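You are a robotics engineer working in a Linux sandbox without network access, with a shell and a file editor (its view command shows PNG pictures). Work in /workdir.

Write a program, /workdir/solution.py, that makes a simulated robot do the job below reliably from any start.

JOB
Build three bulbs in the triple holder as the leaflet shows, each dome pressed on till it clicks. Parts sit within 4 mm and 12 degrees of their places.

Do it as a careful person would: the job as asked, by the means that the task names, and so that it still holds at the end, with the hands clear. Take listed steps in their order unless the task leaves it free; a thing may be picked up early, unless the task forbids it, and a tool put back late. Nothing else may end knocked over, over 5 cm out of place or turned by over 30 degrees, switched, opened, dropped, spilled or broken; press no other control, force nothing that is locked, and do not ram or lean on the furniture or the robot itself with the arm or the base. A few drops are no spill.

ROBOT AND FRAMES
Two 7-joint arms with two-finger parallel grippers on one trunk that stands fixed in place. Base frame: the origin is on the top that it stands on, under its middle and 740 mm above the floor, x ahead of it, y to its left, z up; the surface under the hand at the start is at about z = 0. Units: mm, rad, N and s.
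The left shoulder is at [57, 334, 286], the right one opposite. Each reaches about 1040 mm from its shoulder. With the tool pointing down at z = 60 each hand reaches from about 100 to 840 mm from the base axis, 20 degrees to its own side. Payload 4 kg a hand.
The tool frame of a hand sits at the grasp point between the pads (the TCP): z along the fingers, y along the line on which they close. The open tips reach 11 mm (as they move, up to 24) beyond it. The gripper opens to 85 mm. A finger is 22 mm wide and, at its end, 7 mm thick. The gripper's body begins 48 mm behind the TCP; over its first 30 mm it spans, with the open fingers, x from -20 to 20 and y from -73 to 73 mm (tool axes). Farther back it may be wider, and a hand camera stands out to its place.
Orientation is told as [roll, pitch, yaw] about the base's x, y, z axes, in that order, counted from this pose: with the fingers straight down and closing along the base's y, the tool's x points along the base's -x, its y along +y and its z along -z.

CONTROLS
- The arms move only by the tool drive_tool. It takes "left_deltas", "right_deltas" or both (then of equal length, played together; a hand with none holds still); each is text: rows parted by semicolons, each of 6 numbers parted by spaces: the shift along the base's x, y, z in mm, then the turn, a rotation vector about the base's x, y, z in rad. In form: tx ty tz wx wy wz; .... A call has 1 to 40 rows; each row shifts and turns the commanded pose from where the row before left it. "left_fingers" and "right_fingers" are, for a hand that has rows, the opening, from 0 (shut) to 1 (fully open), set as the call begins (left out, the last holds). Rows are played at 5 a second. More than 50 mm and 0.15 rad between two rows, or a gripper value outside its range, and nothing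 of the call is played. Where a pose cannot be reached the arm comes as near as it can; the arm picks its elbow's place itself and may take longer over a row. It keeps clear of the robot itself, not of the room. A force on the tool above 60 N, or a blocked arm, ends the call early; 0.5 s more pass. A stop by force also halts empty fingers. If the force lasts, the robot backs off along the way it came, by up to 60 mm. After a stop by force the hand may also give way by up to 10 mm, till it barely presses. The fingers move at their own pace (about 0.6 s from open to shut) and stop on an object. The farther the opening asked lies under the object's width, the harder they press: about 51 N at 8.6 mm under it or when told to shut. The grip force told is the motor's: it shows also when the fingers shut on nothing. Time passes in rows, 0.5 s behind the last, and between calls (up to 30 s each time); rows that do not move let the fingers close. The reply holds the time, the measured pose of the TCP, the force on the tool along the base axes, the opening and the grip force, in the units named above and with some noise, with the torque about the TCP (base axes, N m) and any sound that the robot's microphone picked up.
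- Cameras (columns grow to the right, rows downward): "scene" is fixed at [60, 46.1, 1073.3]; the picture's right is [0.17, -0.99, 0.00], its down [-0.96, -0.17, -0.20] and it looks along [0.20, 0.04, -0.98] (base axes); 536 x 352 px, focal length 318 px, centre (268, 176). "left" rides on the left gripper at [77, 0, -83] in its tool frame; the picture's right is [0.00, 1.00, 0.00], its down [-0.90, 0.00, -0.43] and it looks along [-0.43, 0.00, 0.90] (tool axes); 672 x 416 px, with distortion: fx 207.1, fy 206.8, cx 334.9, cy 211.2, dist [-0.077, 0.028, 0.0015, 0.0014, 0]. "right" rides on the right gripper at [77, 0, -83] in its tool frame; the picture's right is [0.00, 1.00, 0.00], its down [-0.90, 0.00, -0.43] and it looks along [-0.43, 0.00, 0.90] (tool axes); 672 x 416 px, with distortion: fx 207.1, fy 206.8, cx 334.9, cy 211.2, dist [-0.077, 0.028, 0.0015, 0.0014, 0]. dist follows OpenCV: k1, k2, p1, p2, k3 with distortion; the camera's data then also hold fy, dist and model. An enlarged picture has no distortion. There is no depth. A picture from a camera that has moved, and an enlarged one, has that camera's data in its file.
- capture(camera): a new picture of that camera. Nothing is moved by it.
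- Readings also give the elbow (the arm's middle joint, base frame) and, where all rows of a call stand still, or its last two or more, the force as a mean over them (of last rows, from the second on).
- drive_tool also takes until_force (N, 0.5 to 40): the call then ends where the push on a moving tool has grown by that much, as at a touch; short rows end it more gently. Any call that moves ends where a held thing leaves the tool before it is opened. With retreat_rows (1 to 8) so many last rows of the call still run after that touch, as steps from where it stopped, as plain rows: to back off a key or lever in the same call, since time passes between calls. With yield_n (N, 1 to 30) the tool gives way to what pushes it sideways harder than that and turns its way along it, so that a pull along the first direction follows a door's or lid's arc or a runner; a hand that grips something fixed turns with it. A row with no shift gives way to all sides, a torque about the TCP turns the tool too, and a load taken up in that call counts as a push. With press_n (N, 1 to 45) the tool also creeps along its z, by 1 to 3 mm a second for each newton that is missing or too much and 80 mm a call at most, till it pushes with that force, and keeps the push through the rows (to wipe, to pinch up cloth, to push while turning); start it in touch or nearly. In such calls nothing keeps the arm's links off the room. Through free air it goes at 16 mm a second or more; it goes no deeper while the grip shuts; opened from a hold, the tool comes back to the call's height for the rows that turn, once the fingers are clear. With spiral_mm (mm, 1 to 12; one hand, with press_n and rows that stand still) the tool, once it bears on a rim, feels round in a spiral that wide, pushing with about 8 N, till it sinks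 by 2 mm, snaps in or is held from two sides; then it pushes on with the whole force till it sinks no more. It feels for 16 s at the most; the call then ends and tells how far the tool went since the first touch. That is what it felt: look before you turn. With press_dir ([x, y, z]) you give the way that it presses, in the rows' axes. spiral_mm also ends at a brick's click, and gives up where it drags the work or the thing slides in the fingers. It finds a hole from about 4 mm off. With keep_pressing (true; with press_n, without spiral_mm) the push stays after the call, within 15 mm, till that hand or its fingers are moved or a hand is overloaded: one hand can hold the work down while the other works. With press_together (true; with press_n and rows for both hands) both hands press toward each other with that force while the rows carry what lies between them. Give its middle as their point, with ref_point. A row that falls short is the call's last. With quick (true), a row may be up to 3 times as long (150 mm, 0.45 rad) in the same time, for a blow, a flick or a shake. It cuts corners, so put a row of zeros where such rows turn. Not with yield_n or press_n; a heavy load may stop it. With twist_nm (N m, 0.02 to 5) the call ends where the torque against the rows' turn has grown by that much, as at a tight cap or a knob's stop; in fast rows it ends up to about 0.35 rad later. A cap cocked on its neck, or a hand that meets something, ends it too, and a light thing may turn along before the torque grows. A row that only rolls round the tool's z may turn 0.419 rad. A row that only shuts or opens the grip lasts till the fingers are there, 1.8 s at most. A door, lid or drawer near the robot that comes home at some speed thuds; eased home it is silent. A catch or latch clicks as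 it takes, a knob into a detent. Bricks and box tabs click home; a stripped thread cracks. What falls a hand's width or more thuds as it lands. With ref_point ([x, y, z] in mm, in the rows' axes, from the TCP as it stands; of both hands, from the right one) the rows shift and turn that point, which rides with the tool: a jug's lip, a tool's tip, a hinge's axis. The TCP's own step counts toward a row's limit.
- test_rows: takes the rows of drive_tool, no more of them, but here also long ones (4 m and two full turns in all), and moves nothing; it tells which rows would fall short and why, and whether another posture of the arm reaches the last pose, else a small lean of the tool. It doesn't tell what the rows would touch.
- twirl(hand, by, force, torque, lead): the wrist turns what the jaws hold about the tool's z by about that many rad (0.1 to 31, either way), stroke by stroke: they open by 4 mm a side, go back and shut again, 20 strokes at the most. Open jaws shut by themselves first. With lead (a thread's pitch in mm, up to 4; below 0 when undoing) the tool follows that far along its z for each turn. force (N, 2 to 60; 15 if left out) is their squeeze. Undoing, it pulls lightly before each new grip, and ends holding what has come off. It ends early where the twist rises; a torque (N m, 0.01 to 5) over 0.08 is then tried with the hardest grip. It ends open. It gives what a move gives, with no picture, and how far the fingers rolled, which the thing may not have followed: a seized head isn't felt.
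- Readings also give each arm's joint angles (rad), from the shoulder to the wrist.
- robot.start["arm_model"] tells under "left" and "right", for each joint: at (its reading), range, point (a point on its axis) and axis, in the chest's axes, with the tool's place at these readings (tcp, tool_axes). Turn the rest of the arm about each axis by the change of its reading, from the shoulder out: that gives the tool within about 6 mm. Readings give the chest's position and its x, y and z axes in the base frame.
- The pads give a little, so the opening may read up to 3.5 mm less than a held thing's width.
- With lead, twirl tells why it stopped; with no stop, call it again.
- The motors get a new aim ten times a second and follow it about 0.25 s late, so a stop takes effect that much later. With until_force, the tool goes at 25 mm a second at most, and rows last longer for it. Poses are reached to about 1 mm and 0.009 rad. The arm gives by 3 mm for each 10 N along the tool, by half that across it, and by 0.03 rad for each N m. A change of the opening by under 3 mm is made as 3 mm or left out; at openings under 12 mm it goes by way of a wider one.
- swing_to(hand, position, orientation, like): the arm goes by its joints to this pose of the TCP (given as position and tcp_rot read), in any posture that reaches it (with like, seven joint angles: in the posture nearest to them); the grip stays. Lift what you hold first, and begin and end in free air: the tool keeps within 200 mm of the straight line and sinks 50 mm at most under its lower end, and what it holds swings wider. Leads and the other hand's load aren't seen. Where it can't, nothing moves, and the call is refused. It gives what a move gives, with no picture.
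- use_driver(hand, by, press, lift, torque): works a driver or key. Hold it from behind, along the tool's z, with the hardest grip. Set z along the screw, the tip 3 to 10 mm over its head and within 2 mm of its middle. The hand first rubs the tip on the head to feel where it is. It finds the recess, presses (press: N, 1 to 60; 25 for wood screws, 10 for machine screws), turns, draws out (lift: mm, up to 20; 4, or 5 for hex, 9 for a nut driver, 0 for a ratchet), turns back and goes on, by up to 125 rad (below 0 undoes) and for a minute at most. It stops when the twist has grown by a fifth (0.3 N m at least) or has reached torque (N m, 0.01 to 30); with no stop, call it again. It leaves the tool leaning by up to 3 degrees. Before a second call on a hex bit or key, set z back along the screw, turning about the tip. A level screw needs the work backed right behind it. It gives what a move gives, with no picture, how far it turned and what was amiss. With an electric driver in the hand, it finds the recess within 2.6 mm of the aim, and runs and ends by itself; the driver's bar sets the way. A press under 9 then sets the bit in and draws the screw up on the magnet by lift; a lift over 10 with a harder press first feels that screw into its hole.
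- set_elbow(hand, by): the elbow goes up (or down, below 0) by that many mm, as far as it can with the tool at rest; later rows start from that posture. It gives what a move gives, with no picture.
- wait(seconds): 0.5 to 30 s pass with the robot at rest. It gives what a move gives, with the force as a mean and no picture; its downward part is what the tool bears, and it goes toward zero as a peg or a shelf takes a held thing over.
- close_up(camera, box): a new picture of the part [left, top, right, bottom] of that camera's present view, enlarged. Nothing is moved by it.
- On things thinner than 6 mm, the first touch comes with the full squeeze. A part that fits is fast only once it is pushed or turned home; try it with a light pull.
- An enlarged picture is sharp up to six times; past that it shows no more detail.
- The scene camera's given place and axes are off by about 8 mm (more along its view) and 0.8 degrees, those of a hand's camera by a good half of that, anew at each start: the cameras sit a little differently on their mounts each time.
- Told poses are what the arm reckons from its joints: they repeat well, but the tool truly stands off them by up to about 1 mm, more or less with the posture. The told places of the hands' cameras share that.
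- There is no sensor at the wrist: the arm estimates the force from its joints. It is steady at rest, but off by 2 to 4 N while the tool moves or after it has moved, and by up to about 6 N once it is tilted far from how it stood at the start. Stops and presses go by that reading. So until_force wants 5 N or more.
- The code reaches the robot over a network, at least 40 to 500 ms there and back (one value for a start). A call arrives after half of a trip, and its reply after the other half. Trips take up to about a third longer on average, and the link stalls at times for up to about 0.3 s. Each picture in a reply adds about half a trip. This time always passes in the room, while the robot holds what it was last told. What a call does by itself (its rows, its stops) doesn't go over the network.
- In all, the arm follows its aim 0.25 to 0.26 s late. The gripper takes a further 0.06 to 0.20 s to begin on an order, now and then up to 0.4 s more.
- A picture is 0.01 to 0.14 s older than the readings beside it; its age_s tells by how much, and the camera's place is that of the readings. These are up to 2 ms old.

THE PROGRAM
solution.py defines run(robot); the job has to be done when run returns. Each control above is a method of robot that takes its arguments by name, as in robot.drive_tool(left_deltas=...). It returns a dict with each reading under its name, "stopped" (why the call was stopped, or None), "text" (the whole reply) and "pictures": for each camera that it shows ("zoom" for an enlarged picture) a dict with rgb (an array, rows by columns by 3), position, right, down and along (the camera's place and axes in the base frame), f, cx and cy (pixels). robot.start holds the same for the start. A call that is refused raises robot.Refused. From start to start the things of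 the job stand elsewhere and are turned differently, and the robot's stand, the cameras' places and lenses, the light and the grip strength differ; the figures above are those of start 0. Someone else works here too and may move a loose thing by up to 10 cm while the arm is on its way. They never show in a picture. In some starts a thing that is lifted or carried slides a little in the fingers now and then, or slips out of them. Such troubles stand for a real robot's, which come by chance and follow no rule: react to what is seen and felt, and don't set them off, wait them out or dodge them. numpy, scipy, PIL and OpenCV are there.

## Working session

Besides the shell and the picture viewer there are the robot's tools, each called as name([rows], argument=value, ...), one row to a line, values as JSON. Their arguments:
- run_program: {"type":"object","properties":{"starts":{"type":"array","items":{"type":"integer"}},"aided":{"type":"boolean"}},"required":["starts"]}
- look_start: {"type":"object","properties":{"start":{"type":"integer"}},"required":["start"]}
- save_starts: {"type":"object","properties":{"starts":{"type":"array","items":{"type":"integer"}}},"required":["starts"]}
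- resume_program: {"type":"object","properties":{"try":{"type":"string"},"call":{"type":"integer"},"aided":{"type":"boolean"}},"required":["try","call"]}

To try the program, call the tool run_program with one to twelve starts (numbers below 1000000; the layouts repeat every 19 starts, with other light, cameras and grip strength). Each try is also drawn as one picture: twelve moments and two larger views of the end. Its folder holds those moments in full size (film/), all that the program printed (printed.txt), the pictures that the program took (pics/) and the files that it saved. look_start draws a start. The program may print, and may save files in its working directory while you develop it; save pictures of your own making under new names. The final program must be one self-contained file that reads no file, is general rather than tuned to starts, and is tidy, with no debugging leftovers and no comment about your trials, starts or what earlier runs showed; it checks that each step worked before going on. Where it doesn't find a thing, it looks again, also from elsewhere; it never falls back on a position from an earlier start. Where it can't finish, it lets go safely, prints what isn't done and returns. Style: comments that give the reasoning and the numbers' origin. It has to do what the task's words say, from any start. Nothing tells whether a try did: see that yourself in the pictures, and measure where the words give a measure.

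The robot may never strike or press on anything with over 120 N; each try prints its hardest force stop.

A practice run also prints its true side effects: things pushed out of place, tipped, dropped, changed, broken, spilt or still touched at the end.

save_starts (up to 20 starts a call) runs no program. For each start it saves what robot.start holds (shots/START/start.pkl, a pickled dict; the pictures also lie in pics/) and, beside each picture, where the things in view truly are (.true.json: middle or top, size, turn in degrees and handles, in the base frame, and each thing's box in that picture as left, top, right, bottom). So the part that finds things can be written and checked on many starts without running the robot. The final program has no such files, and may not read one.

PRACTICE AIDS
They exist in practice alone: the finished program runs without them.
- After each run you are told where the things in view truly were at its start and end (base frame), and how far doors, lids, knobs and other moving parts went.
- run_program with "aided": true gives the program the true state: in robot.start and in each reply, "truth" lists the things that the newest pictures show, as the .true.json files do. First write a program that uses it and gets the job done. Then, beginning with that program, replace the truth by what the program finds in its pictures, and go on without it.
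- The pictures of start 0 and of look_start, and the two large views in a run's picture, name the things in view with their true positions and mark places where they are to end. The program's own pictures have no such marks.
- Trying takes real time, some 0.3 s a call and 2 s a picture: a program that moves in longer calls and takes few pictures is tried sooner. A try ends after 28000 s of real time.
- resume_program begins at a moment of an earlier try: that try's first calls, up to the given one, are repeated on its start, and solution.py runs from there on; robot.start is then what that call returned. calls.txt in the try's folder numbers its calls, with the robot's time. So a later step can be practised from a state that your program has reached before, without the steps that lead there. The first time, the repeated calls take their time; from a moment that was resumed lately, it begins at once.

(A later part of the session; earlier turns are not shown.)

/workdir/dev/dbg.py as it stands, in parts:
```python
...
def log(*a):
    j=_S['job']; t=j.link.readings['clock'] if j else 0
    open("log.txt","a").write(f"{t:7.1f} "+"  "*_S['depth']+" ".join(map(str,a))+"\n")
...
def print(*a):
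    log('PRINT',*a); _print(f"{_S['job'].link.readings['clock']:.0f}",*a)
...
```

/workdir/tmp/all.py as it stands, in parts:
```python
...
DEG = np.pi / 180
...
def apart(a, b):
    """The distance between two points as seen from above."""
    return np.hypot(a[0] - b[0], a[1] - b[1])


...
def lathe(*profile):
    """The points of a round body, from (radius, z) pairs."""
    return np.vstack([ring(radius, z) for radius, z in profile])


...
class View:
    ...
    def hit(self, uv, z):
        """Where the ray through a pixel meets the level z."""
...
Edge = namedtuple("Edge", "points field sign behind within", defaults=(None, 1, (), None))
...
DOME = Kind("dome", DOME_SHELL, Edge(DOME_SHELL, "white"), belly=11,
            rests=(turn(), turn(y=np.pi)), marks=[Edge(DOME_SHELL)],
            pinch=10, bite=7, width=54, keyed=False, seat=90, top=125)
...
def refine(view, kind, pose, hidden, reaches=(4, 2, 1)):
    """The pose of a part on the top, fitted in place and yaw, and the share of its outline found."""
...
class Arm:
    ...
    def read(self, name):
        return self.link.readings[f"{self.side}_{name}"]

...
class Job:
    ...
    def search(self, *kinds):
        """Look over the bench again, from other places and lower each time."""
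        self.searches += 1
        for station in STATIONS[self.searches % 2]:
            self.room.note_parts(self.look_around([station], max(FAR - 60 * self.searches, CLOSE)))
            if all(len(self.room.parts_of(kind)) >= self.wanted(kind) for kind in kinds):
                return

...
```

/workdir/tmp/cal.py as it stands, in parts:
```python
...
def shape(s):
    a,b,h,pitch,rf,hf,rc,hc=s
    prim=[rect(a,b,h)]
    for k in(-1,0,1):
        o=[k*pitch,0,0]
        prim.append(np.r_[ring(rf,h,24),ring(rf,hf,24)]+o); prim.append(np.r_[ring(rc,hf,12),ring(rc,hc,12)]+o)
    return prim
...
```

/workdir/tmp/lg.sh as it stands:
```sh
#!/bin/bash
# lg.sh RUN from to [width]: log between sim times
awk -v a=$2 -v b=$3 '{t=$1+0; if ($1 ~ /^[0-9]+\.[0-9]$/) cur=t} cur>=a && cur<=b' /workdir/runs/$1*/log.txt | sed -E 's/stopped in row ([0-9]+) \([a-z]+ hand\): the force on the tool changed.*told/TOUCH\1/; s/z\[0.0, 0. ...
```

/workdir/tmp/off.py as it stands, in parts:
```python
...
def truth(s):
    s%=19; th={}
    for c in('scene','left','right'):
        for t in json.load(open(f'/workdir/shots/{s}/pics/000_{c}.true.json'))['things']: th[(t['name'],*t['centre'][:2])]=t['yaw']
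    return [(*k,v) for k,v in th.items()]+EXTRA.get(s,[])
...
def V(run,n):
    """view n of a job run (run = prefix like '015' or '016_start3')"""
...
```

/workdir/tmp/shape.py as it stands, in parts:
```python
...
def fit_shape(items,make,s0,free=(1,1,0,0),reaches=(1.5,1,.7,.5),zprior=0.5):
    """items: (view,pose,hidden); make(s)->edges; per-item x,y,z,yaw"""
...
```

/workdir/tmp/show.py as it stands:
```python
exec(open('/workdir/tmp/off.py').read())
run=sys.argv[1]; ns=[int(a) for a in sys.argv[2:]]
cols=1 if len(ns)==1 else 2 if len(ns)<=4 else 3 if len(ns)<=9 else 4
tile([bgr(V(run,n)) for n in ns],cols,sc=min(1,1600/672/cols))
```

View /workdir/tmp/m.png

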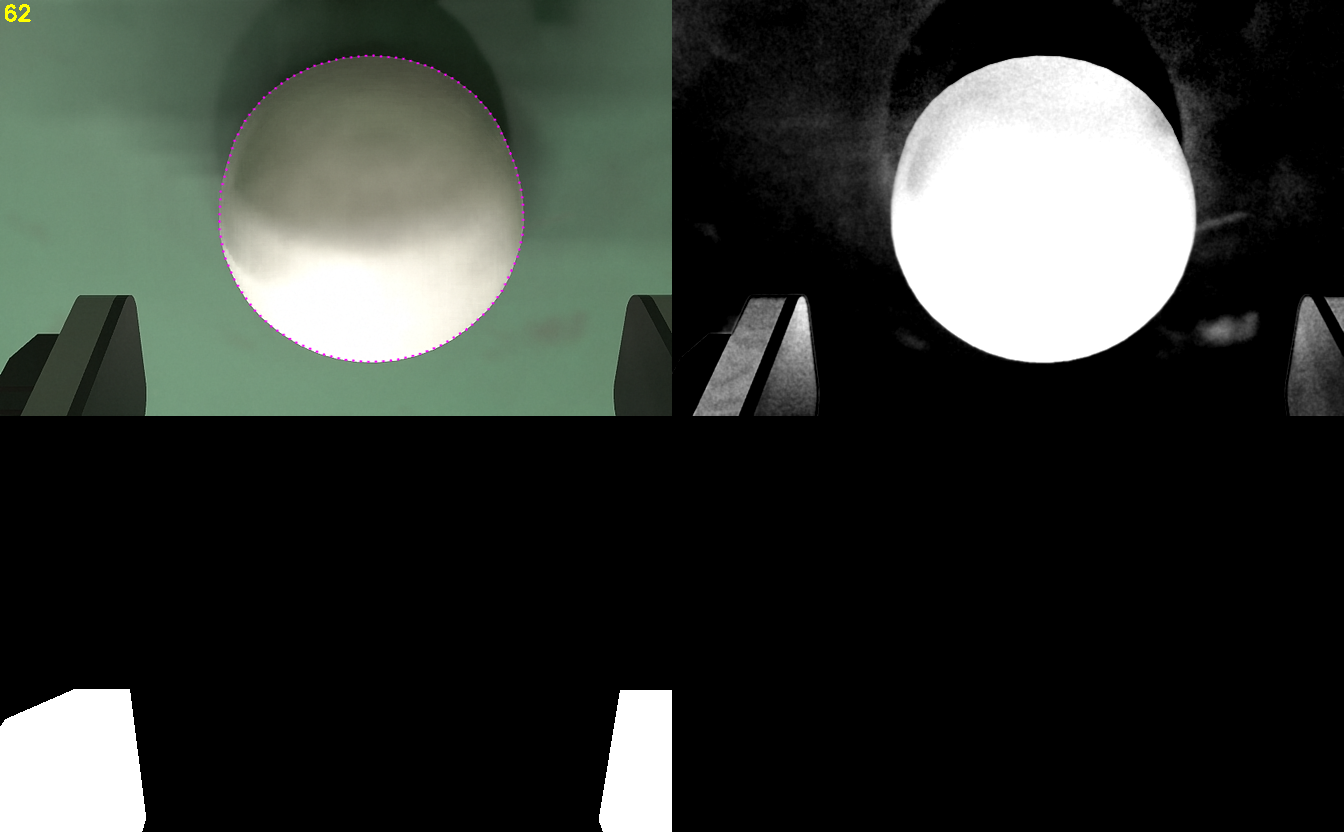

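```bash
cd /workdir; tmp/lg.sh 017_start3 185 245 150 | head -90
```

```text
  188.2   . drive l 10  [88.3, -128.7, 107.8] F [0.3, -0.2, 0.7] g 67.3 q3 0.126 ez 635   
  188.2   take left <housing [  88.7 -129.2   58. ] yaw 81 zz 1.00 s0.85 t1.44 o1> 4.82 0.00
  188.2     V22 left f 850
  191.2     . drive l 8 {'until_force': 12} [88.1, -128.9, 68.1] F [-0.3, 0.2, 1.0] g 67.3 q3 0.113 ez 618   
  193.5     . drive l 3 {'fingers': 0.0} [88.0, -128.8, 67.9] F [0.3, 0.3, 0.7] g 52.0 q3 0.113 ez 618   
  195.3     . drive l 5  [88.6, -128.7, 108.3] F [0.3, -0.8, 0.0] g 52.0 q3 0.119 ez 636   
  195.3   -> (left, 0)
  195.3 insert left 0
  196.8   . drive l 1  [88.9, -128.4, 129.9] F [0.6, -1.3, -0.2] g 52.0 q3 0.119 ez 644   
  199.2   . drive l 7  [234.7, -262.1, 181.3] F [0.8, -1.1, 0.4] g 52.0 q3 0.169 ez 568   
  199.2   V23 left f 357
  199.2   measure_held V23 <housing [0.3 0.  9.9] yaw -165 zz -1.00 s1.00 t0.00 o0>
  199.2     -> (P[ 0.3   0.92 67.87]h-165.1z[0.002, -0.002, -1.0], 0.92)
  199.2   find_seat V23 left 0 arr(416, 672)
  199.2     -> P[ 248.96 -314.96    0.  ]h90.0
  201.0   . drive l 2  [249.4, -314.0, 182.2] F [1.4, -0.2, 0.8] g 52.0 q3 0.168 ez 508   
  201.0   lower left P[ 249.61 -314.35   91.87]h-75.1z[0.002, -0.001, -1.0] 44.00
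  203.5     . drive l 8  [249.7, -313.7, 122.0] F [-1.1, 0.4, 1.3] g 52.0 q3 0.155 ez 498   
  204.6     . drive l 1  [249.6, -314.7, 117.9] F [0.2, 1.2, 0.1] g 52.0 q3 0.155 ez 496   
  205.6     . drive l 1  [249.3, -314.5, 114.7] F [0.8, 0.2, 0.4] g 52.0 q3 0.154 ez 496   
  209.4     . drive l 15 {'until_force': 18} [249.5, -314.8, 91.8] F [-0.4, 1.9, 6.9] g 52.0 q3 0.152 ez 487   
  209.4     -> True
  211.7   . drive l 3 {'fingers': 0.79} [249.4, -314.6, 91.8] F [0.0, -0.4, 0.5] g 66.6 q3 0.15 ez 487   
  214.9   . drive l 12  [249.3, -314.5, 176.6] F [0.2, -1.2, 0.5] g 66.6 q3 0.147 ez 508   
  216.0   . drive l 1  [249.1, -314.0, 181.5] F [1.0, 0.1, -1.0] g 66.6 q3 0.147 ez 508   
  217.9   . drive l 2  [236.2, -261.5, 181.0] F [0.9, 0.1, -0.6] g 66.6 q3 0.136 ez 568   
  217.9   V24 left f 942
  217.9   check V24 housing P[ 248.96 -314.96    0.  ]h90.0
  217.9 next_pair housing
  217.9   -> (<housing [322.3 116.   58. ] yaw 0 zz 1.00 s0.66 t0.41 o0>, 2)
  217.9 inspect <housing [322.3 116.   58. ] yaw 0 zz 1.00 s0.66 t0.41 o0>
  217.9   face [322.302, 116.042, 58.0] 215.00
  222.3     . drive l 12  [254.0, 154.8, 132.1] F [0.4, -1.2, 1.4] g 66.6 q3 0.374 ez 698   
  222.3     -> left
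  222.3   V25 left f 429
  222.3   note_parts (V25)
  222.3     -> None 
                    <dome [377.8 225.   11. ] yaw -0 zz 1.00 s0.89 t0.99 o1>
                    <housing [342.1  66.5  26.6] yaw 115 zz 0.28 s0.58 t0.88 o0> cpu0.3
  222.3   V26 left f 207
  222.3   note_parts (V26)
  222.3     -> None 
                    <driver [205.9 150.5  32. ] yaw 0 zz 1.00 s0.60 t0.41 o1>
                    <dome [287.8 244.3  11. ] yaw 0 zz 1.00 s0.49 t0.33 o1> cpu0.2
  222.3   !! a housing is not where it was
  222.3 PRINT Trying again: a housing is not where it was.
  222.3 recover
  225.7   . drive l 5  [254.8, 154.9, 171.9] F [1.1, -0.7, -1.1] g 66.6 q3 0.379 ez 705   
  225.7   face [254.0, 154.8, 0.0] 300
  227.6     . drive l 3  [187.5, 193.8, 217.1] F [0.4, -0.2, 1.1] g 66.6 q3 0.321 ez 699   
  227.6     -> left
  227.6   V27 left f 207
  227.6   note_parts (V27)
  227.6     -> None 
                    <dome [288.3 244.6  11. ] yaw 0 zz 1.00 s0.55 t0.44 o1>
                    <dome [ 67.4 100.5  11. ] yaw 0 zz 1.00 s0.60 t0.33 o1> cpu0.2
  227.6 next_pair housing
  227.6   -> (<housing [342.1  66.5  26.6] yaw 115 zz 0.28 s0.58 t0.71 o0>, 2)
  227.6 inspect <housing [342.1  66.5  26.6] yaw 115 zz 0.28 s0.58 t0.71 o0>
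  227.6   face [342.122, 66.503, 26.561] 215.00
  231.4     . drive l 5  [274.8, 104.2, 132.7] F [0.7, -0.3, -0.4] g 66.6 q3 0.365 ez 688   
  231.4     -> left
  231.4   V28 left f 504
  231.4   note_parts (V28)
  231.4     -> None 
                    <housing [342.2  66.8  26.6] yaw 115 zz 0.28 s0.44 t0.74 o0> cpu0.2
  231.4   -> <housing [342.2  66.8  26.6] yaw 115 zz 0.28 s0.44 t0.74 o0>
  231.4 fetch <housing [342.2  66.8  26.6] yaw 115 zz 0.28 s0.44 t0.74 o0> 2
  236.2   . drive l 6  [334.4, 84.8, 89.9] F [-0.3, -0.6, 1.5] g 66.6 q3 -0.119 ez 673   
  237.3   . drive l 1  [335.1, 80.2, 73.1] F [0.8, -0.8, 1.2] g 66.6 q3 -0.152 ez 663   
  237.3   take left <housing [342.2  66.8  26.6] yaw 115 zz 0.28 s0.44 t0.74 o0> 5.14 0.26
  237.3     V29 left f 664
  240.2     . drive l 8 {'until_force': 12} [341.1, 71.6, 34.9] F [0.6, -0.1, 1.6] g 66.6 q3 -0.209 ez 635   
  242.0     . drive l 3 {'fingers': 0.0} [340.1, 71.7, 35.1] F [1.1, 0.1, 1.0] g 53.0 q3 -0.213 ez 635   
  243.8     . drive l 5  [337.0, 81.1, 73.6] F [1.2, 0.2, -0.8] g 53.0 q3 -0.162 ez 663   
  243.8   -> (left, None)  cpu1.8
  243.8 set_down left
```

```bash
cd /workdir; tmp/lg.sh 017_start3 335 380 150 | head -60; ls runs/017_start3 | grep -v '^v' 
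```

```text
  335.8   . drive l 11  [249.4, -169.9, 170.3] F [0.4, -1.5, 0.2] g 9.9 q3 -0.195 ez 619   
  336.8   . drive l 1  [248.2, -169.5, 162.2] F [1.1, -0.2, 0.4] g 9.9 q3 -0.195 ez 617   
  336.8   V36 left f 423
  336.8   measure_held V36 <driver [-0.4  0.  22. ] yaw 180 zz -1.00 s1.00 t0.00 o1>
  336.8     -> (P[ 0.08 -0.14 54.27]h180.0z[-0.0, -0.003, -1.0], 0.53)
  336.8   find_seat V36 left 1 arr(416, 672)
  336.8     -> P[ 249.3  -224.55    0.  ]h90.0
  338.9   . drive l 2  [249.4, -224.6, 162.5] F [0.3, 0.0, 0.1] g 9.9 q3 -0.188 ez 584   
  338.9   lower left P[ 249.   -224.5   111.27]h-90.0z[0.003, 0.0, -1.0] 94.50
  340.3     . drive l 1  [248.8, -224.9, 157.2] F [0.7, -0.8, 1.5] g 9.9 q3 -0.187 ez 584   
  341.4     . drive l 1  [248.6, -224.5, 153.9] F [1.2, -1.6, 0.7] g 9.9 q3 -0.187 ez 583   
  342.4     . drive l 1  [249.2, -224.4, 151.2] F [-1.4, 0.8, 0.5] g 9.9 q3 -0.187 ez 582   
  346.0     . drive l 14 {'until_force': 7} [249.3, -224.5, 110.8] F [1.2, 0.2, 0.8] g 9.9 q3 -0.183 ez 568   
  346.0     -> True
  347.7   . drive l 3 {'fingers': 0.16} [249.3, -224.4, 110.5] F [1.2, 0.1, 0.9] g 13.9 q3 -0.183 ez 567   
  349.9   . drive l 7  [249.3, -224.6, 163.1] F [0.7, -0.3, 0.2] g 13.9 q3 -0.194 ez 585   
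  351.4   . drive l 2  [249.0, -169.1, 162.2] F [0.1, -0.5, 0.7] g 13.6 q3 -0.18 ez 618   
  351.4   V37 left f 739
  351.4   check V37 driver P[ 249.3  -224.55    0.  ]h90.0
  351.4 next_pair driver
  351.4   -> (<driver [205.9 150.5  32. ] yaw 0 zz 1.00 s0.60 t0.27 o1>, 2)
  351.4 inspect <driver [205.9 150.5  32. ] yaw 0 zz 1.00 s0.60 t0.27 o1>
  351.4   face [205.936, 150.55, 32.0] 215.00
  355.4     . drive l 10  [304.5, 121.2, 287.0] F [-0.3, -0.8, 1.7] g 13.9 q3 0.052 ez 706   
  358.3     . drive l 10  [358.8, 409.6, 409.9] F [0.6, 0.0, 0.4] g 13.9 q3 0.513 ez 706   
  361.4     . drive r 9  [396.8, -418.4, 317.4] F [0.4, -0.3, 0.6] g 66.6 q3 0.365 ez 704   
  364.2     . drive r 10  [394.4, -134.7, 223.8] F [1.0, -0.8, 1.0] g 66.6 q3 0.049 ez 691   
  367.3     . drive r 10  [167.2, 83.3, 131.9] F [0.1, -1.4, 1.1] g 66.6 q3 -0.215 ez 654   
  367.3     -> right
  367.3   V38 right f 489
  367.3   note_parts (V38)
  367.3     -> None 
 cpu0.0
  367.3   V39 right f 207
  367.3   note_parts (V39)
  367.3     -> None 
                    <dome [ 67.8 100.7  11. ] yaw 0 zz 1.00 s0.53 t0.33 o1> cpu0.0
  367.3   !! a driver is not where it was
  367.3 PRINT Trying again: a driver is not where it was.
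  367.3 recover
  370.1   . drive r 5  [168.0, 84.0, 172.8] F [-0.8, -0.1, -1.3] g 66.6 q3 -0.23 ez 667   
  370.1   face [167.2, 83.3, 0.0] 300
  373.4     . drive r 10  [395.5, -135.5, 250.9] F [0.1, 0.2, -1.0] g 66.6 q3 0.031 ez 694   
  376.2     . drive r 9  [397.4, -419.8, 331.1] F [-0.2, -1.1, 0.2] g 66.6 q3 0.365 ez 705   
  379.0     . drive r 9  [214.5, -597.3, 410.6] F [-0.7, 0.6, 0.6] g 66.6 q3 0.709 ez 706   
calls.txt
film
film.png
log.txt
pics
printed.txt
solution.py
```

```bash
cd /workdir; python tmp/show.py 017_start3 26 38 39 40; tmp/lg.sh 017_start3 380 460 150 | grep -v ' \. ' | head -60; python - <<'E'
exec(open('/workdir/tmp/off.py').read())
for t in sorted(truth(3)): print(t)
E
```

```text
  382.5     -> left
  382.5   V40 left f 207
  382.5   note_parts (V40)
  382.5     -> None 
                    <dome [ 67.3 100.7  11. ] yaw 0 zz 1.00 s0.55 t0.41 o1>
                    <dome [289.2 245.7  11. ] yaw 0 zz 1.00 s0.71 t0.40 o1> cpu0.1
  382.5 next_pair driver
  382.5   -> (<driver [ 361.5 -176.9   32. ] yaw 0 zz 1.00 s0.60 t0.13 o1>, 0)
  382.5 inspect <driver [ 361.5 -176.9   32. ] yaw 0 zz 1.00 s0.60 t0.13 o1>
  382.5   face [361.466, -176.859, 32.0] 215.00
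  391.2     -> right
  391.2   V41 right f 489
  391.2   note_parts (V41)
  391.2     -> None 
                    <driver [ 362.2 -177.1   32. ] yaw -156 zz 1.00 s0.84 t1.44 o1> cpu0.0
  391.2   -> <driver [ 362.2 -177.1   32. ] yaw -156 zz 1.00 s0.84 t1.44 o1>
  391.2 fetch <driver [ 362.2 -177.1   32. ] yaw -156 zz 1.00 s0.84 t1.44 o1> 0
  404.6   take left <driver [ 362.2 -177.1   32. ] yaw -156 zz 1.00 s0.84 t1.44 o1> -2.72 0.00
  404.6     V42 left f 1233
  413.1   -> (left, 0)
  413.1 insert left 0
  419.2   V43 left f 425
  419.2   measure_held V43 <driver [-0.3 -0.  22.5] yaw -0 zz -1.00 s1.00 t0.00 o1>
  419.2     -> (P[ 0.04  0.05 54.55]h-0.3z[-0.005, -0.0, -1.0], 0.50)
  419.2   find_seat V43 left 0 arr(416, 672)
  419.2     -> P[ 248.57 -314.93    0.  ]h90.0
  421.1   lower left P[ 248.62 -315.17  111.55]h-90.3z[0.0, 0.005, -1.0] 94.50
  428.1     -> True
  433.5   V44 left f 739
  433.5   check V44 driver P[ 248.57 -314.93    0.  ]h90.0
  433.5 next_pair driver
  433.5   -> (<driver [ 390.  -508.9   32. ] yaw 0 zz 1.00 s0.60 t0.13 o1>, 2)
  433.5 inspect <driver [ 390.  -508.9   32. ] yaw 0 zz 1.00 s0.60 t0.13 o1>
  433.5   face [390.002, -508.948, 32.0] 215.00
  444.0     -> right
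  444.0   V45 right f 486
  444.0   note_parts (V45)
  444.0     -> None 
                    <driver [ 389.2 -512.7   32. ] yaw -2 zz 1.00 s0.85 t1.46 o1> cpu0.1
  444.0   -> <driver [ 389.2 -512.7   32. ] yaw -2 zz 1.00 s0.85 t1.46 o1>
  444.0 fetch <driver [ 389.2 -512.7   32. ] yaw -2 zz 1.00 s0.85 t1.46 o1> 2
  448.7   take right <driver [ 389.2 -512.7   32. ] yaw -2 zz 1.00 s0.85 t1.46 o1> -0.04 0.00
  448.7     V46 right f 1220
  455.4   -> (right, 2)
  455.4 insert right 2
('bulb dome', 68.0, 100.0, -35.0)
('bulb dome', 289.0, 244.0, 108.0)
('bulb dome', 379.0, 225.0, -44.0)
('bulb housing', 90.0, -130.0, -99.0)
('bulb housing', 301.0, -17.0, -121.0)
('bulb housing', 322.0, 115.0, -149.0)
('diode plate', 130.0, -639.0, 142.0)
('diode plate', 289.0, -551.0, -122.0)
('diode plate', 368.0, -380.0, 11.0)
('housing board', 210.0, 70.0, -90.0)
('lamp driver', 175.0, -168.0, 163.0)
('lamp driver', 362.0, -178.0, 25.0)
('lamp driver', 389.0, -513.0, 178.0)
('leaflet', 538.0, -178.0, -92.0)
```

View /workdir/tmp/m.png

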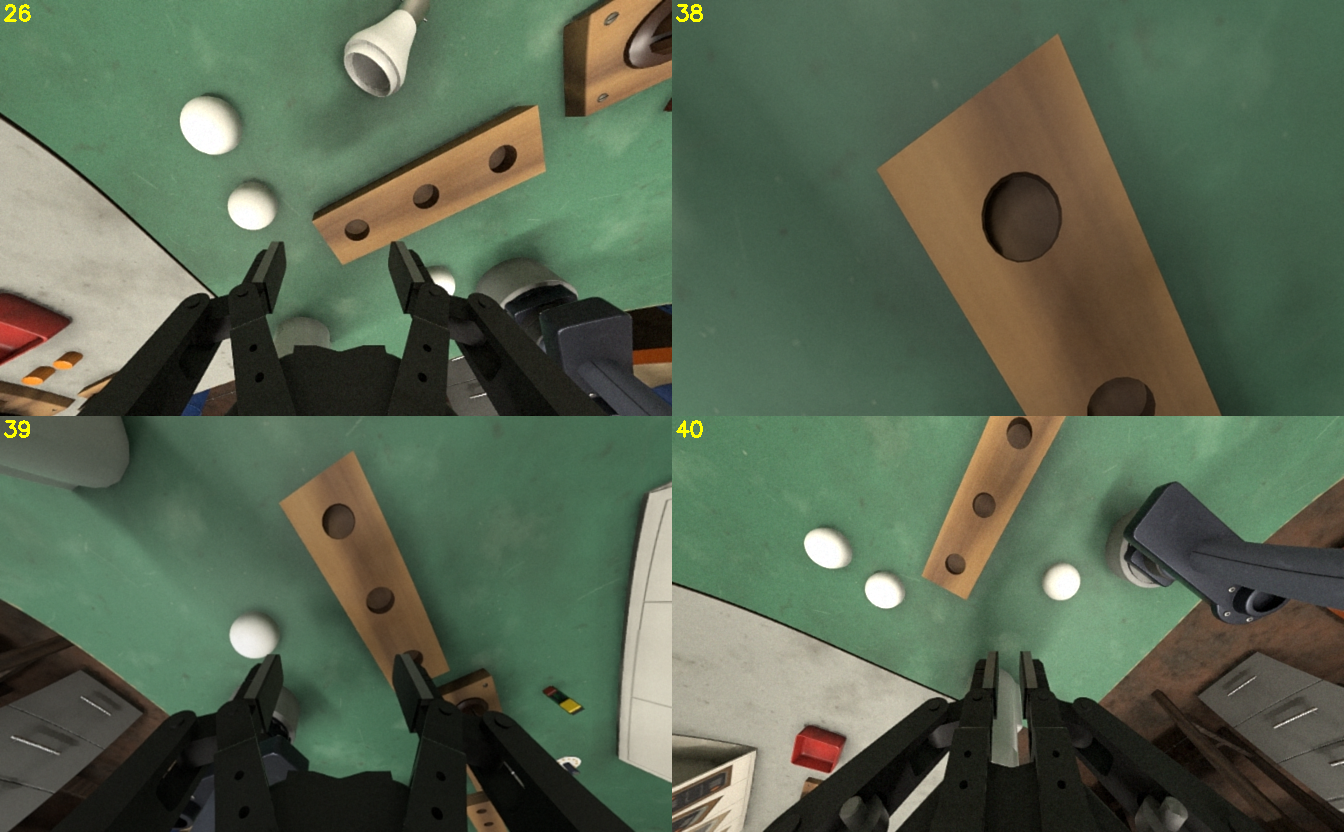

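```bash
cd /workdir; for r in 017_start0 017_start3 017_start6; do grep -A14 ' press ' runs/$r/log.txt | sed -E 's/stopped in row ([0-9]+) \([a-z]+ hand\): the force on the tool changed.*told/TOUCH\1/; s/z\[0.0, 0.0, 1.0\]//g; s/ q3.* ez [0-9]+//' | grep -E "press|until" | cut -c1-150; done
```

```text
  426.7   press right P[ 299.46 -165.27    0.  ]h90.0 0.53
  433.4     . drive r 10 {'until_force': 6} [300.0, -165.1, 145.0] F [0.4, -0.4, 0.8] g 0.0 stopped in row 9 (right hand): the force on the tool chang
  435.2     . drive r 6 {'press_n': 20} [301.4, -164.0, 143.3] F [-1.0, -0.9, 19.8] g 0.0  snap 
  473.4   press left P[299.24 -75.93   0.  ]h90.1 -0.78
  480.2     . drive l 10 {'until_force': 6} [299.9, -75.7, 145.2] F [-0.9, -1.2, 2.4] g 0.0 stopped in row 9 (left hand): the force on the tool change
  482.0     . drive l 6 {'press_n': 20} [300.4, -78.7, 144.4] F [-0.9, 0.4, 19.6] g 0.0   
  483.8     . drive l 6 {'press_n': 30} [300.6, -80.8, 143.6] F [-3.0, -0.4, 29.4] g 0.0  snap 
  609.2   press left P[299.6   14.56   0.  ]h90.1 -1.04
  616.1     . drive l 10 {'until_force': 6} [300.2, 14.0, 145.2] F [0.6, 0.0, 1.0] g 0.0 stopped in row 10 (left hand): the force on the tool changed 
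  617.9     . drive l 6 {'press_n': 20} [301.3, 12.2, 144.7] F [0.1, 1.4, 20.2] g 0.0   
  619.7     . drive l 6 {'press_n': 30} [302.3, 11.8, 143.6] F [-1.1, 2.1, 30.2] g 0.0  snap 
  718.2   press right P[ 250.28 -223.84    0.  ]h90.2 1.31
  726.0     . drive r 10 {'until_force': 6} [250.5, -223.8, 145.2] F [0.5, -0.7, 0.4] g 0.0 stopped in row 9 (right hand): the force on the tool chang
  728.0     . drive r 6 {'press_n': 20} [252.0, -223.1, 144.4] F [0.0, -0.6, 19.2] g 0.0   
  730.1     . drive r 6 {'press_n': 30} [253.0, -222.4, 143.4] F [-1.1, -1.4, 30.1] g 0.0  snap 
  780.6   press left P[ 249.52 -314.87    0.  ]h90.0 -2.88
  789.1     . drive l 10 {'until_force': 6} [249.9, -314.9, 145.2] F [-0.6, -1.0, 0.7] g 0.0 stopped in row 10 (left hand): the force on the tool chan
  791.1     . drive l 6 {'press_n': 20} [250.5, -317.3, 144.5] F [-0.9, 0.9, 18.8] g 0.0   
  793.2     . drive l 6 {'press_n': 30} [251.5, -319.7, 143.7] F [-0.8, 2.7, 30.2] g 0.0  snap 
  918.7   press right P[ 250.31 -133.64    0.  ]h90.2 0.00
  927.0     . drive r 10 {'until_force': 6} [251.0, -133.6, 145.0] F [1.2, -1.3, 0.3] g 0.0 stopped in row 10 (right hand): the force on the tool chan
  929.1     . drive r 6 {'press_n': 20} [252.4, -132.4, 144.4] F [0.5, -1.6, 19.7] g 0.0   
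  931.1     . drive r 6 {'press_n': 30} [252.9, -131.2, 144.4] F [-0.4, -1.8, 30.0] g 0.0   
  933.2     . drive r 6 {'press_n': 38} [253.2, -131.5, 143.2] F [-0.8, -2.7, 36.3] g 0.0  snap 
  471.4   press left P[301.05 -74.71   0.  ]h89.9 -1.05
  477.9     . drive l 10 {'until_force': 6} [300.9, -75.1, 145.1] F [-0.6, -1.3, 0.5] g 0.0 stopped in row 10 (left hand): the force on the tool chang
  479.7     . drive l 6 {'press_n': 20} [302.5, -77.9, 143.6] F [-1.7, 0.6, 21.4] g 0.0  snap 
  506.4   press left P[300.96  14.85   0.  ]h89.9 -1.05
  512.8     . drive l 10 {'until_force': 6} [300.6, 14.0, 145.1] F [-0.1, -0.2, 0.8] g 0.0 stopped in row 9 (left hand): the force on the tool changed
  514.6     . drive l 6 {'press_n': 20} [302.0, 12.6, 144.5] F [-1.4, 0.9, 19.5] g 0.0   
  516.3     . drive l 6 {'press_n': 30} [302.5, 10.6, 143.3] F [-2.6, 1.0, 30.0] g 0.0  snap 
  544.3   press left P[ 301.05 -164.37    0.  ]h89.9 0.00
  551.4     . drive l 10 {'until_force': 6} [300.9, -165.3, 145.2] F [-0.1, -1.4, 0.1] g 0.0 stopped in row 10 (left hand): the force on the tool chan
  553.2     . drive l 6 {'press_n': 20} [302.2, -167.6, 144.4] F [-1.3, 0.3, 19.7] g 0.0   
  554.9     . drive l 6 {'press_n': 30} [303.1, -168.7, 143.4] F [-2.3, 1.0, 29.1] g 0.0  snap 
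```

```bash
cd /workdir; for r in 017_start0 017_start3 017_start6; do grep -E -A1 'measure_held|find_seat' runs/$r/log.txt | grep -v '^--' | grep -v 'find_seat' | sed -E 's/ yaw.*//; s/z\[0.0, 0.0, 1.0\]//; s/ +/ /g' | paste - - - | cut -c1-190; done
```

```text
 139.3 measure_held V19 <housing [0. 0. 9.6]	 139.3 -> (P[-0.17 1.27 67.59]h-119.9z[0.003, -0.005, -1.0], 0.97) cpu0.0	 139.3 -> P[299.5 -75.82 0. ]h90.1 cpu0.0
 167.0 measure_held V23 <housing [0.3 0. 9.7]	 167.0 -> (P[-0.25 0.92 67.66]h-119.9z[0.001, 0.0, -1.0], 0.98) cpu0.0	 167.0 -> P[ 299.48 -165.68 0. ]h90.1 cpu0.0
 199.9 measure_held V27 <housing [-0.5 0. 10.7]	 199.9 -> (P[-1. 0.52 68.67]h-149.8z[0.001, -0.002, -1.0], 0.97) cpu0.0	 199.9 -> P[299.81 14.61 0. ]h90.1 cpu0.0
 232.7 measure_held V31 <driver [ 0.2 -0. 22.5]	 232.7 -> (P[ 0.54 -0.21 54.18]h0.2z[0.001, 0.004, -1.0], 0.54) cpu0.2	 232.7 -> P[299.67 -75.02 0. ]h90.1 cpu0.0
 268.0 measure_held V35 <driver [ 0.5 0. 22.3]	 268.0 -> (P[ 1.06 0.1 54.6 ]h-0.3z[0.007, -0.003, -1.0], 0.60) cpu0.3	 268.0 -> P[ 299.21 -165.4 0. ]h90.0 cpu0.0
 301.3 measure_held V39 <driver [ 0.1 0. 22.2]	 301.3 -> (P[ 1.07 -1.42 53.95]h0.3z[0.011, 0.0, -1.0], 0.67) cpu0.2	 301.3 -> P[299.5 14.64 0. ]h90.0 cpu0.0
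 329.6 measure_held V43 <diode plate [ 0.2 -0.1 27.8]	 329.6 -> (P[ 0.61 -0.29 28.82]h0.1z[0.003, 0.005, -1.0], 0.79) cpu0.0	 329.6 -> P[ 299.16 -165. 0. ]h90.0 cpu0.0
 357.1 measure_held V47 <diode plate [-0.9 0. 28.6]	 357.1 -> (P[-0.96 -1.1 29.63]h60.1z[0.002, 0.0, -1.0], 0.91) cpu0.0	 357.1 -> P[298.97 14.92 0. ]h90.0 cpu0.0
 384.5 measure_held V51 <diode plate [ 0.7 -0. 28.4]	 384.5 -> (P[ 0.63 -0.47 29.42]h59.9z[0.0, 0.003, -1.0], 0.83) cpu0.0	 384.5 -> P[298.83 -75.31 0. ]h90.0 cpu0.0
 415.9 measure_held V55 <dome [ 0.4 0. 12.7]	 415.9 -> (P[-1.88 -0.37 25.24]h30.2z[0.084, 0.0, -0.996], 0.93) cpu0.1	 415.9 -> P[ 299.46 -165.27 0. ]h90.0 cpu0.0
 463.7 measure_held V59 <dome [-0. 0. 13.5]	 463.7 -> (P[-0.55 0.45 24.49]h-45.0z[-0.001, 0.007, -1.0], 0.78) cpu0.0	 463.7 -> P[299.24 -75.93 0. ]h90.1 cpu0.0
 599.3 measure_held V105 <dome [ 0.1 -0. 12.9]	 599.3 -> (P[-0.74 1.27 25.76]h0.0z[0.087, -0.002, -0.996], 0.94) cpu0.1	 599.3 -> P[299.6 14.56 0. ]h90.1 cpu0.0
 162.9 measure_held V19 <housing [-0.4 -0. 10.6]	 162.9 -> (P[-1.1 0.35 68.59]h-120.3z[0.006, 0.004, -1.0], 0.95) cpu0.0	 162.9 -> P[ 249.03 -224.68 0. ]h90.0 cpu0.0
 199.2 measure_held V23 <housing [0.3 0. 9.9]	 199.2 -> (P[ 0.3 0.92 67.87]h-165.1z[0.002, -0.002, -1.0], 0.92) cpu0.0	 199.2 -> P[ 248.96 -314.96 0. ]h90.0 cpu0.0
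 291.5 measure_held V32 <housing [ 0. 0. 11.1]	 291.5 -> (P[-0.82 -0.55 69.13]h-105.0z[0.005, -0.004, -1.0], 0.86) cpu0.0	 291.5 -> P[ 250.31 -133.72 0. ]h90.2 cpu0.0
 336.8 measure_held V36 <driver [-0.4 0. 22. ]	 336.8 -> (P[ 0.08 -0.14 54.27]h180.0z[-0.0, -0.003, -1.0], 0.53) cpu0.2	 336.8 -> P[ 249.3 -224.55 0. ]h90.0 cpu0.0
 419.2 measure_held V43 <driver [-0.3 -0. 22.5]	 419.2 -> (P[ 0.04 0.05 54.55]h-0.3z[-0.005, -0.0, -1.0], 0.50) cpu0.2	 419.2 -> P[ 248.57 -314.93 0. ]h90.0 cpu0.0
 463.3 measure_held V47 <driver [-0.2 -0. 22.7]	 463.3 -> (P[ 0.25 -0.58 56.88]h-0.1z[-0.009, 0.004, -1.0], 0.58) cpu0.2	 463.3 -> P[ 250.01 -133.7 0. ]h90.2 cpu0.0
 501.0 measure_held V51 <diode plate [ 0.3 0. 28.9]	 501.0 -> (P[ 1.08 -0.71 29.94]h-29.8z[0.007, -0.002, -1.0], 0.96) cpu0.0	 501.0 -> P[ 250.33 -133.9 0. ]h90.2 cpu0.0
 535.5 measure_held V55 <diode plate [ 0.2 0. 28.2]	 535.5 -> (P[ 0.96 -0.24 29.23]h-45.4z[-0.002, 0.0, -1.0], 0.82) cpu0.0	 535.5 -> P[ 250.47 -223.86 0. ]h90.2 cpu0.0
 614.0 measure_held V61 <diode plate [ 0.9 0. 28.5]	 614.0 -> (P[ 0.93 0.56 29.53]h-45.2z[0.003, -0.003, -1.0], 0.92) cpu0.0	 614.0 -> P[ 248.98 -314.7 0. ]h90.0 cpu0.0
 706.6 measure_held V68 <dome [-0.1 -0. 13. ]	 706.6 -> (P[ 0.01 -0.01 24.01]h74.6z[-0.002, -0.005, -1.0], 0.80) cpu0.0	 706.6 -> P[ 250.28 -223.84 0. ]h90.2 cpu0.0
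 767.4 measure_held V72 <dome [ 0.3 0. 13.3]	 767.4 -> (P[ 1. 0.47 24.31]h-14.8z[0.002, 0.0, -1.0], 0.78) cpu0.0	 767.4 -> P[ 249.52 -314.87 0. ]h90.0 cpu0.0
 907.2 measure_held V88 <dome [ 0. 0. 13.5]	 907.2 -> (P[-3.01 -0.34 26.13]h89.9z[0.166, 0.002, -0.986], 0.96) cpu0.1	 907.2 -> P[ 250.31 -133.64 0. ]h90.2 cpu0.0
 140.8 measure_held V19 <housing [-0. 0. 10.7]	 140.8 -> (P[ 0.39 -0.07 68.66]h-164.8z[0.007, -0.002, -1.0], 0.98) cpu0.0	 140.8 -> P[ 301.04 -165.25 0. ]h89.9 cpu0.0
 186.6 measure_held V23 <housing [0.2 0. 9.9]	 186.6 -> (P[-1.02 0.46 67.89]h45.1z[0.002, 0.0, -1.0], 0.77) cpu0.0	 186.6 -> P[299.25 -74.43 0. ]h90.0 cpu0.0
 224.8 measure_held V27 <housing [ 0.2 -0. 9.6]	 224.8 -> (P[ 0.51 -0.59 67.55]h-30.0z[0.004, 0.002, -1.0], 0.93) cpu0.0	 224.8 -> P[300.79 14.54 0. ]h89.9 cpu0.0
 259.6 measure_held V31 <driver [ 0.2 -0. 22.3]	 259.6 -> (P[ 1.25 -1.82 54.66]h-0.1z[-0.009, 0.003, -1.0], 0.72) cpu0.3	 259.6 -> P[ 299.55 -164.96 0. ]h90.0 cpu0.0
 286.5 measure_held V35 <driver [ 0.2 -0. 21.7]	 286.5 -> (P[ 0.12 -1.82 55.89]h0.0z[-0.013, 0.003, -1.0], 0.73) cpu0.3	 286.5 -> P[299.08 -75.24 0. ]h90.0 cpu0.0
 315.6 measure_held V39 <driver [ 0.7 -0. 23.2]	 315.6 -> (P[ 1.91 -0.85 56.13]h-0.1z[-0.024, 0.005, -1.0], 0.59) cpu0.3	 315.6 -> P[298.59 15.35 0. ]h90.0 cpu0.0
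 345.2 measure_held V43 <diode plate [ 0.5 0.1 28.1]	 345.2 -> (P[ 1.02 -1.43 29.14]h-29.9z[0.005, -0.005, -1.0], 0.93) cpu0.0	 345.2 -> P[298.88 -74.28 0. ]h90.0 cpu0.0
 381.8 measure_held V47 <diode plate [-0.4 -0. 28.6]	 381.8 -> (P[-0.02 -0.11 29.64]h-45.0z[0.002, 0.002, -1.0], 0.89) cpu0.0	 381.8 -> P[300.8 14.81 0. ]h89.9 cpu0.0
 412.3 measure_held V51 <diode plate [ 0.1 0.1 28.7]	 412.3 -> (P[ 0.46 -0.99 29.73]h-45.1z[0.004, -0.004, -1.0], 0.90) cpu0.0	 412.3 -> P[ 298.89 -164.32 0. ]h90.0 cpu0.0
 462.0 measure_held V55 <dome [-0.3 -0. 13.1]	 462.0 -> (P[-0.31 0.09 24.1 ]h-60.0z[-0.007, -0.0, -1.0], 0.76) cpu0.0	 462.0 -> P[301.05 -74.71 0. ]h89.9 cpu0.0
 497.2 measure_held V59 <dome [-0.8 0. 14.4]	 497.2 -> (P[ 0.18 -0.25 25.39]h-29.9z[0.005, 0.002, -1.0], 0.85) cpu0.0	 497.2 -> P[300.96 14.85 0. ]h89.9 cpu0.0
 534.8 measure_held V63 <dome [-0.4 0. 12.8]	 534.8 -> (P[-2.8 -0.29 25.28]h-89.8z[0.179, 0.005, -0.984], 0.96) cpu0.1	 534.8 -> P[ 301.05 -164.37 0. ]h89.9 cpu0.0
```

```bash
cd /workdir; grep ' check ' runs/017_start3/log.txt | cut -c1-40 | tr '\n' ' '; python tmp/show.py 017_start3 24 36 37 51 52 68 69 88 44
```

```text
  177.9   check V20 housing P[ 249.03 -2   217.9   check V24 housing P[ 248.96 -3   305.1   check V33 housing P[ 250.31 -1   351.4   check V37 driver P[ 249.3  -22   433.5   check V44 driver P[ 248.57 -31   477.9   check V48 driver P[ 250.01 -13   513.0   check V52 diode plate P[ 250.3   547.8   check V56 diode plate P[ 250.4   627.2   check V62 diode plate P[ 248.9   734.0   check V69 dome P[ 250.28 -223.   797.3   check V73 dome P[ 249.52 -314.   937.2   check V89 dome P[ 250.31 -133. 
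```

View /workdir/tmp/m.png

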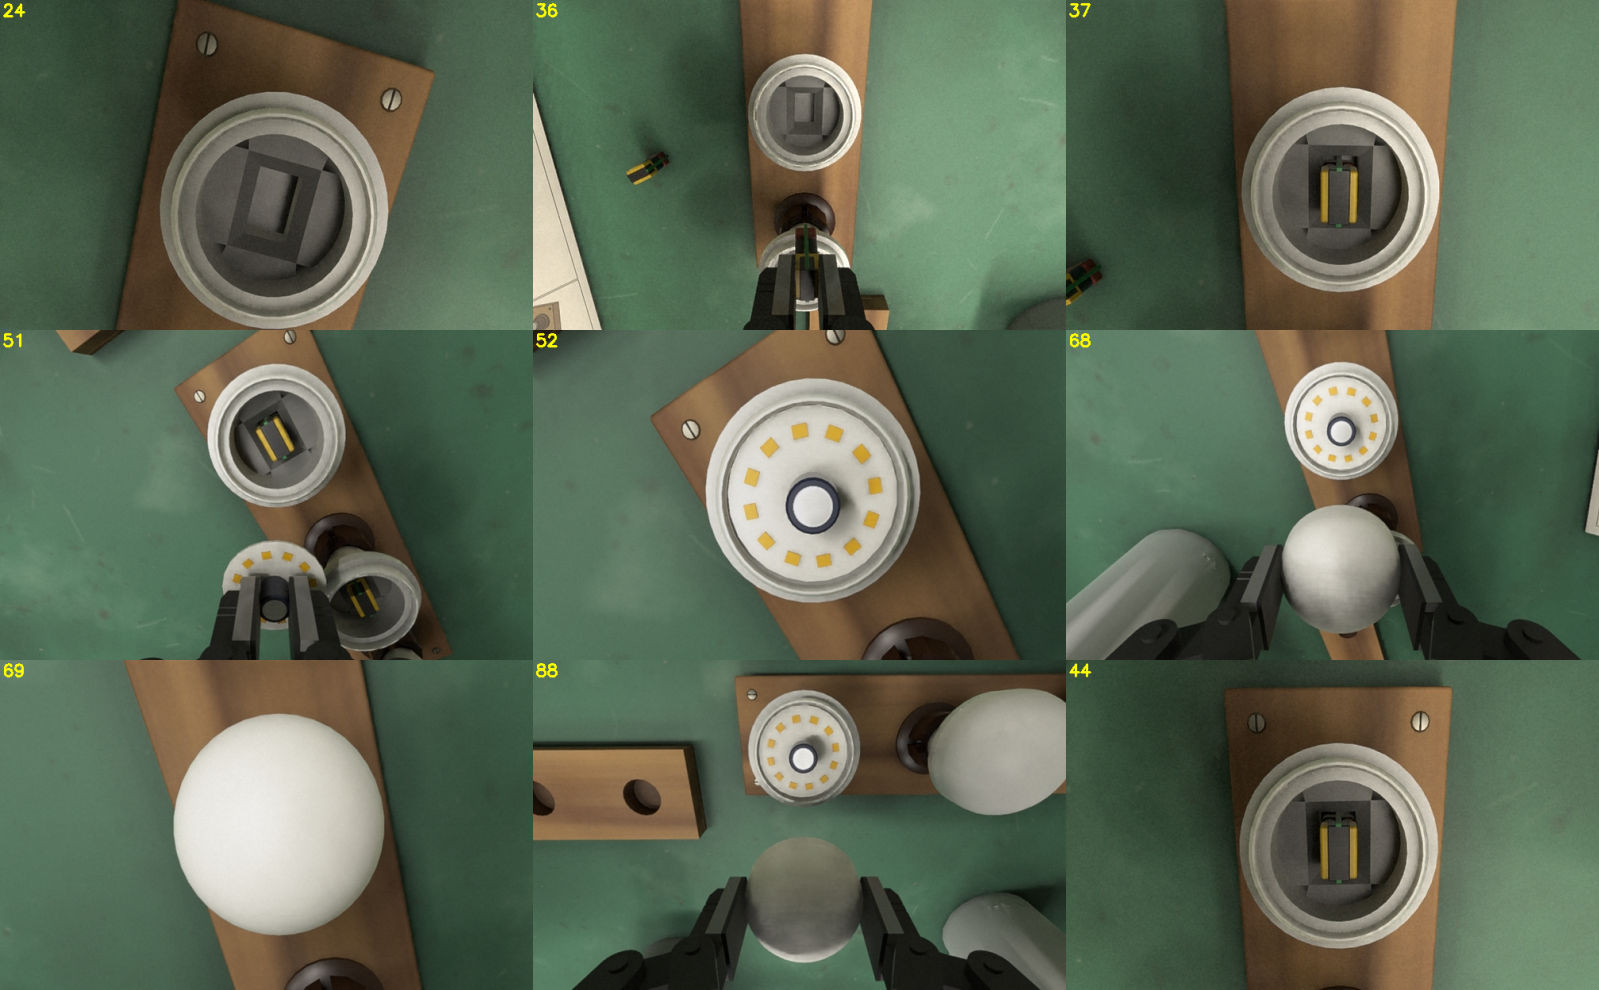

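```bash
cd /workdir; cat > tmp/t2.py <<'E'
exec(open('/workdir/tmp/off.py').read()); exec(open('/workdir/tmp/shape.py').read())
import re
def views_of(run,what,kind):
    L=open(f'/workdir/runs/{run}/log.txt').read().split('\n'); out=[]
    for i,l in enumerate(L):
        if f' {what} ' in l and f'<{kind}' in l:
            m=re.search(r' V(\d+)',l)
            if not m:
                for l2 in L[i+1:i+30]:
                    m=re.search(r' V(\d+) ',l2)
                    if m: break
            out.append(int(m.group(1)))
    return out
items=[];tags=[]
for run in ('017_start0','017_start3','017_start6'):
    for what in('take','inspect','measure_held'):
        ns=views_of(run,what,'dome'); ns=ns if len(ns)<5 else [ns[0],ns[1],ns[-1]]
        for n in ns:
            v=V(run,n)
            if what=='measure_held': pose=v.tool@v.arm.held.pose
            else:
                ps=[p for p in v.room.parts if p.kind is DOME]; c=v.hit((336,208),11); p=min(ps,key=lambda p:apart(p.middle,c)); pose,_=refine(v,DOME,p.pose,v.robot)
            items.append((v,pose,v.robot)); tags.append((run,what,n))
def make(s):
    r,h0,h1,r0,p=s
    return [Edge(lathe((r0,0),*((r*np.cos(a)**p,h0+(h1-h0)*np.sin(a)**p) for a in np.arange(0,90,8)*DEG)))]
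s,X=fit_shape(items,make,[27,10,32,27,1],zprior=0.1)
for t,x in zip(tags,X): print(t,x)
E
python tmp/t2.py
```

```text
shape [26.75 12.34 37.96 26.22  1.21] mad 0.055
('017_start0', 'take', 54) [ 0.85  0.49 -0.   -0.  ]
('017_start0', 'take', 58) [ 0.62 -0.57 -0.25  0.  ]
('017_start0', 'take', 104) [ 0.97  0.06 -0.03  0.  ]
('017_start0', 'inspect', 53) [ 0.05 -0.02  0.02  0.  ]
('017_start0', 'inspect', 57) [0.02 0.02 0.   0.  ]
('017_start0', 'inspect', 103) [-0.01  0.02  0.02  0.  ]
('017_start0', 'measure_held', 55) [-1.07 -0.21 -2.67  0.  ]
('017_start0', 'measure_held', 59) [-1.4  -0.05 -2.58  0.  ]
('017_start0', 'measure_held', 105) [-0.82 -1.09 -2.87  0.  ]
('017_start3', 'take', 64) [-0.03  0.94  0.01  0.  ]
('017_start3', 'take', 67) [ 0.22  0.91  0.04 -0.  ]
('017_start3', 'take', 87) [-0.01  0.94  0.02 -0.  ]
('017_start3', 'inspect', 63) [ 0.03 -0.01 -0.02  0.  ]
('017_start3', 'inspect', 66) [ 0.06  0.01 -0.01  0.  ]
('017_start3', 'inspect', 86) [ 0.04 -0.01 -0.02  0.  ]
('017_start3', 'measure_held', 68) [-0.45  0.03 -2.36 -0.  ]
('017_start3', 'measure_held', 72) [-0.45 -0.05 -2.36 -0.  ]
('017_start3', 'measure_held', 88) [-1.27  0.41 -2.76  0.  ]
('017_start6', 'take', 54) [ 0.43 -0.89  0.01 -0.  ]
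('017_start6', 'take', 58) [ 0.85 -0.53 -0.   -0.  ]
('017_start6', 'take', 62) [-0. -1.  0. -0.]
('017_start6', 'inspect', 53) [-0. -0.  0.  0.]
('017_start6', 'inspect', 57) [-0.01  0.01  0.02  0.  ]
('017_start6', 'inspect', 61) [ 0.02 -0.   -0.03 -0.  ]
('017_start6', 'measure_held', 55) [-0.04  0.6  -2.8   0.  ]
('017_start6', 'measure_held', 59) [ 0.77 -0.79 -2.33 -0.  ]
('017_start6', 'measure_held', 63) [-0.77  0.26 -3.15  0.  ]
```

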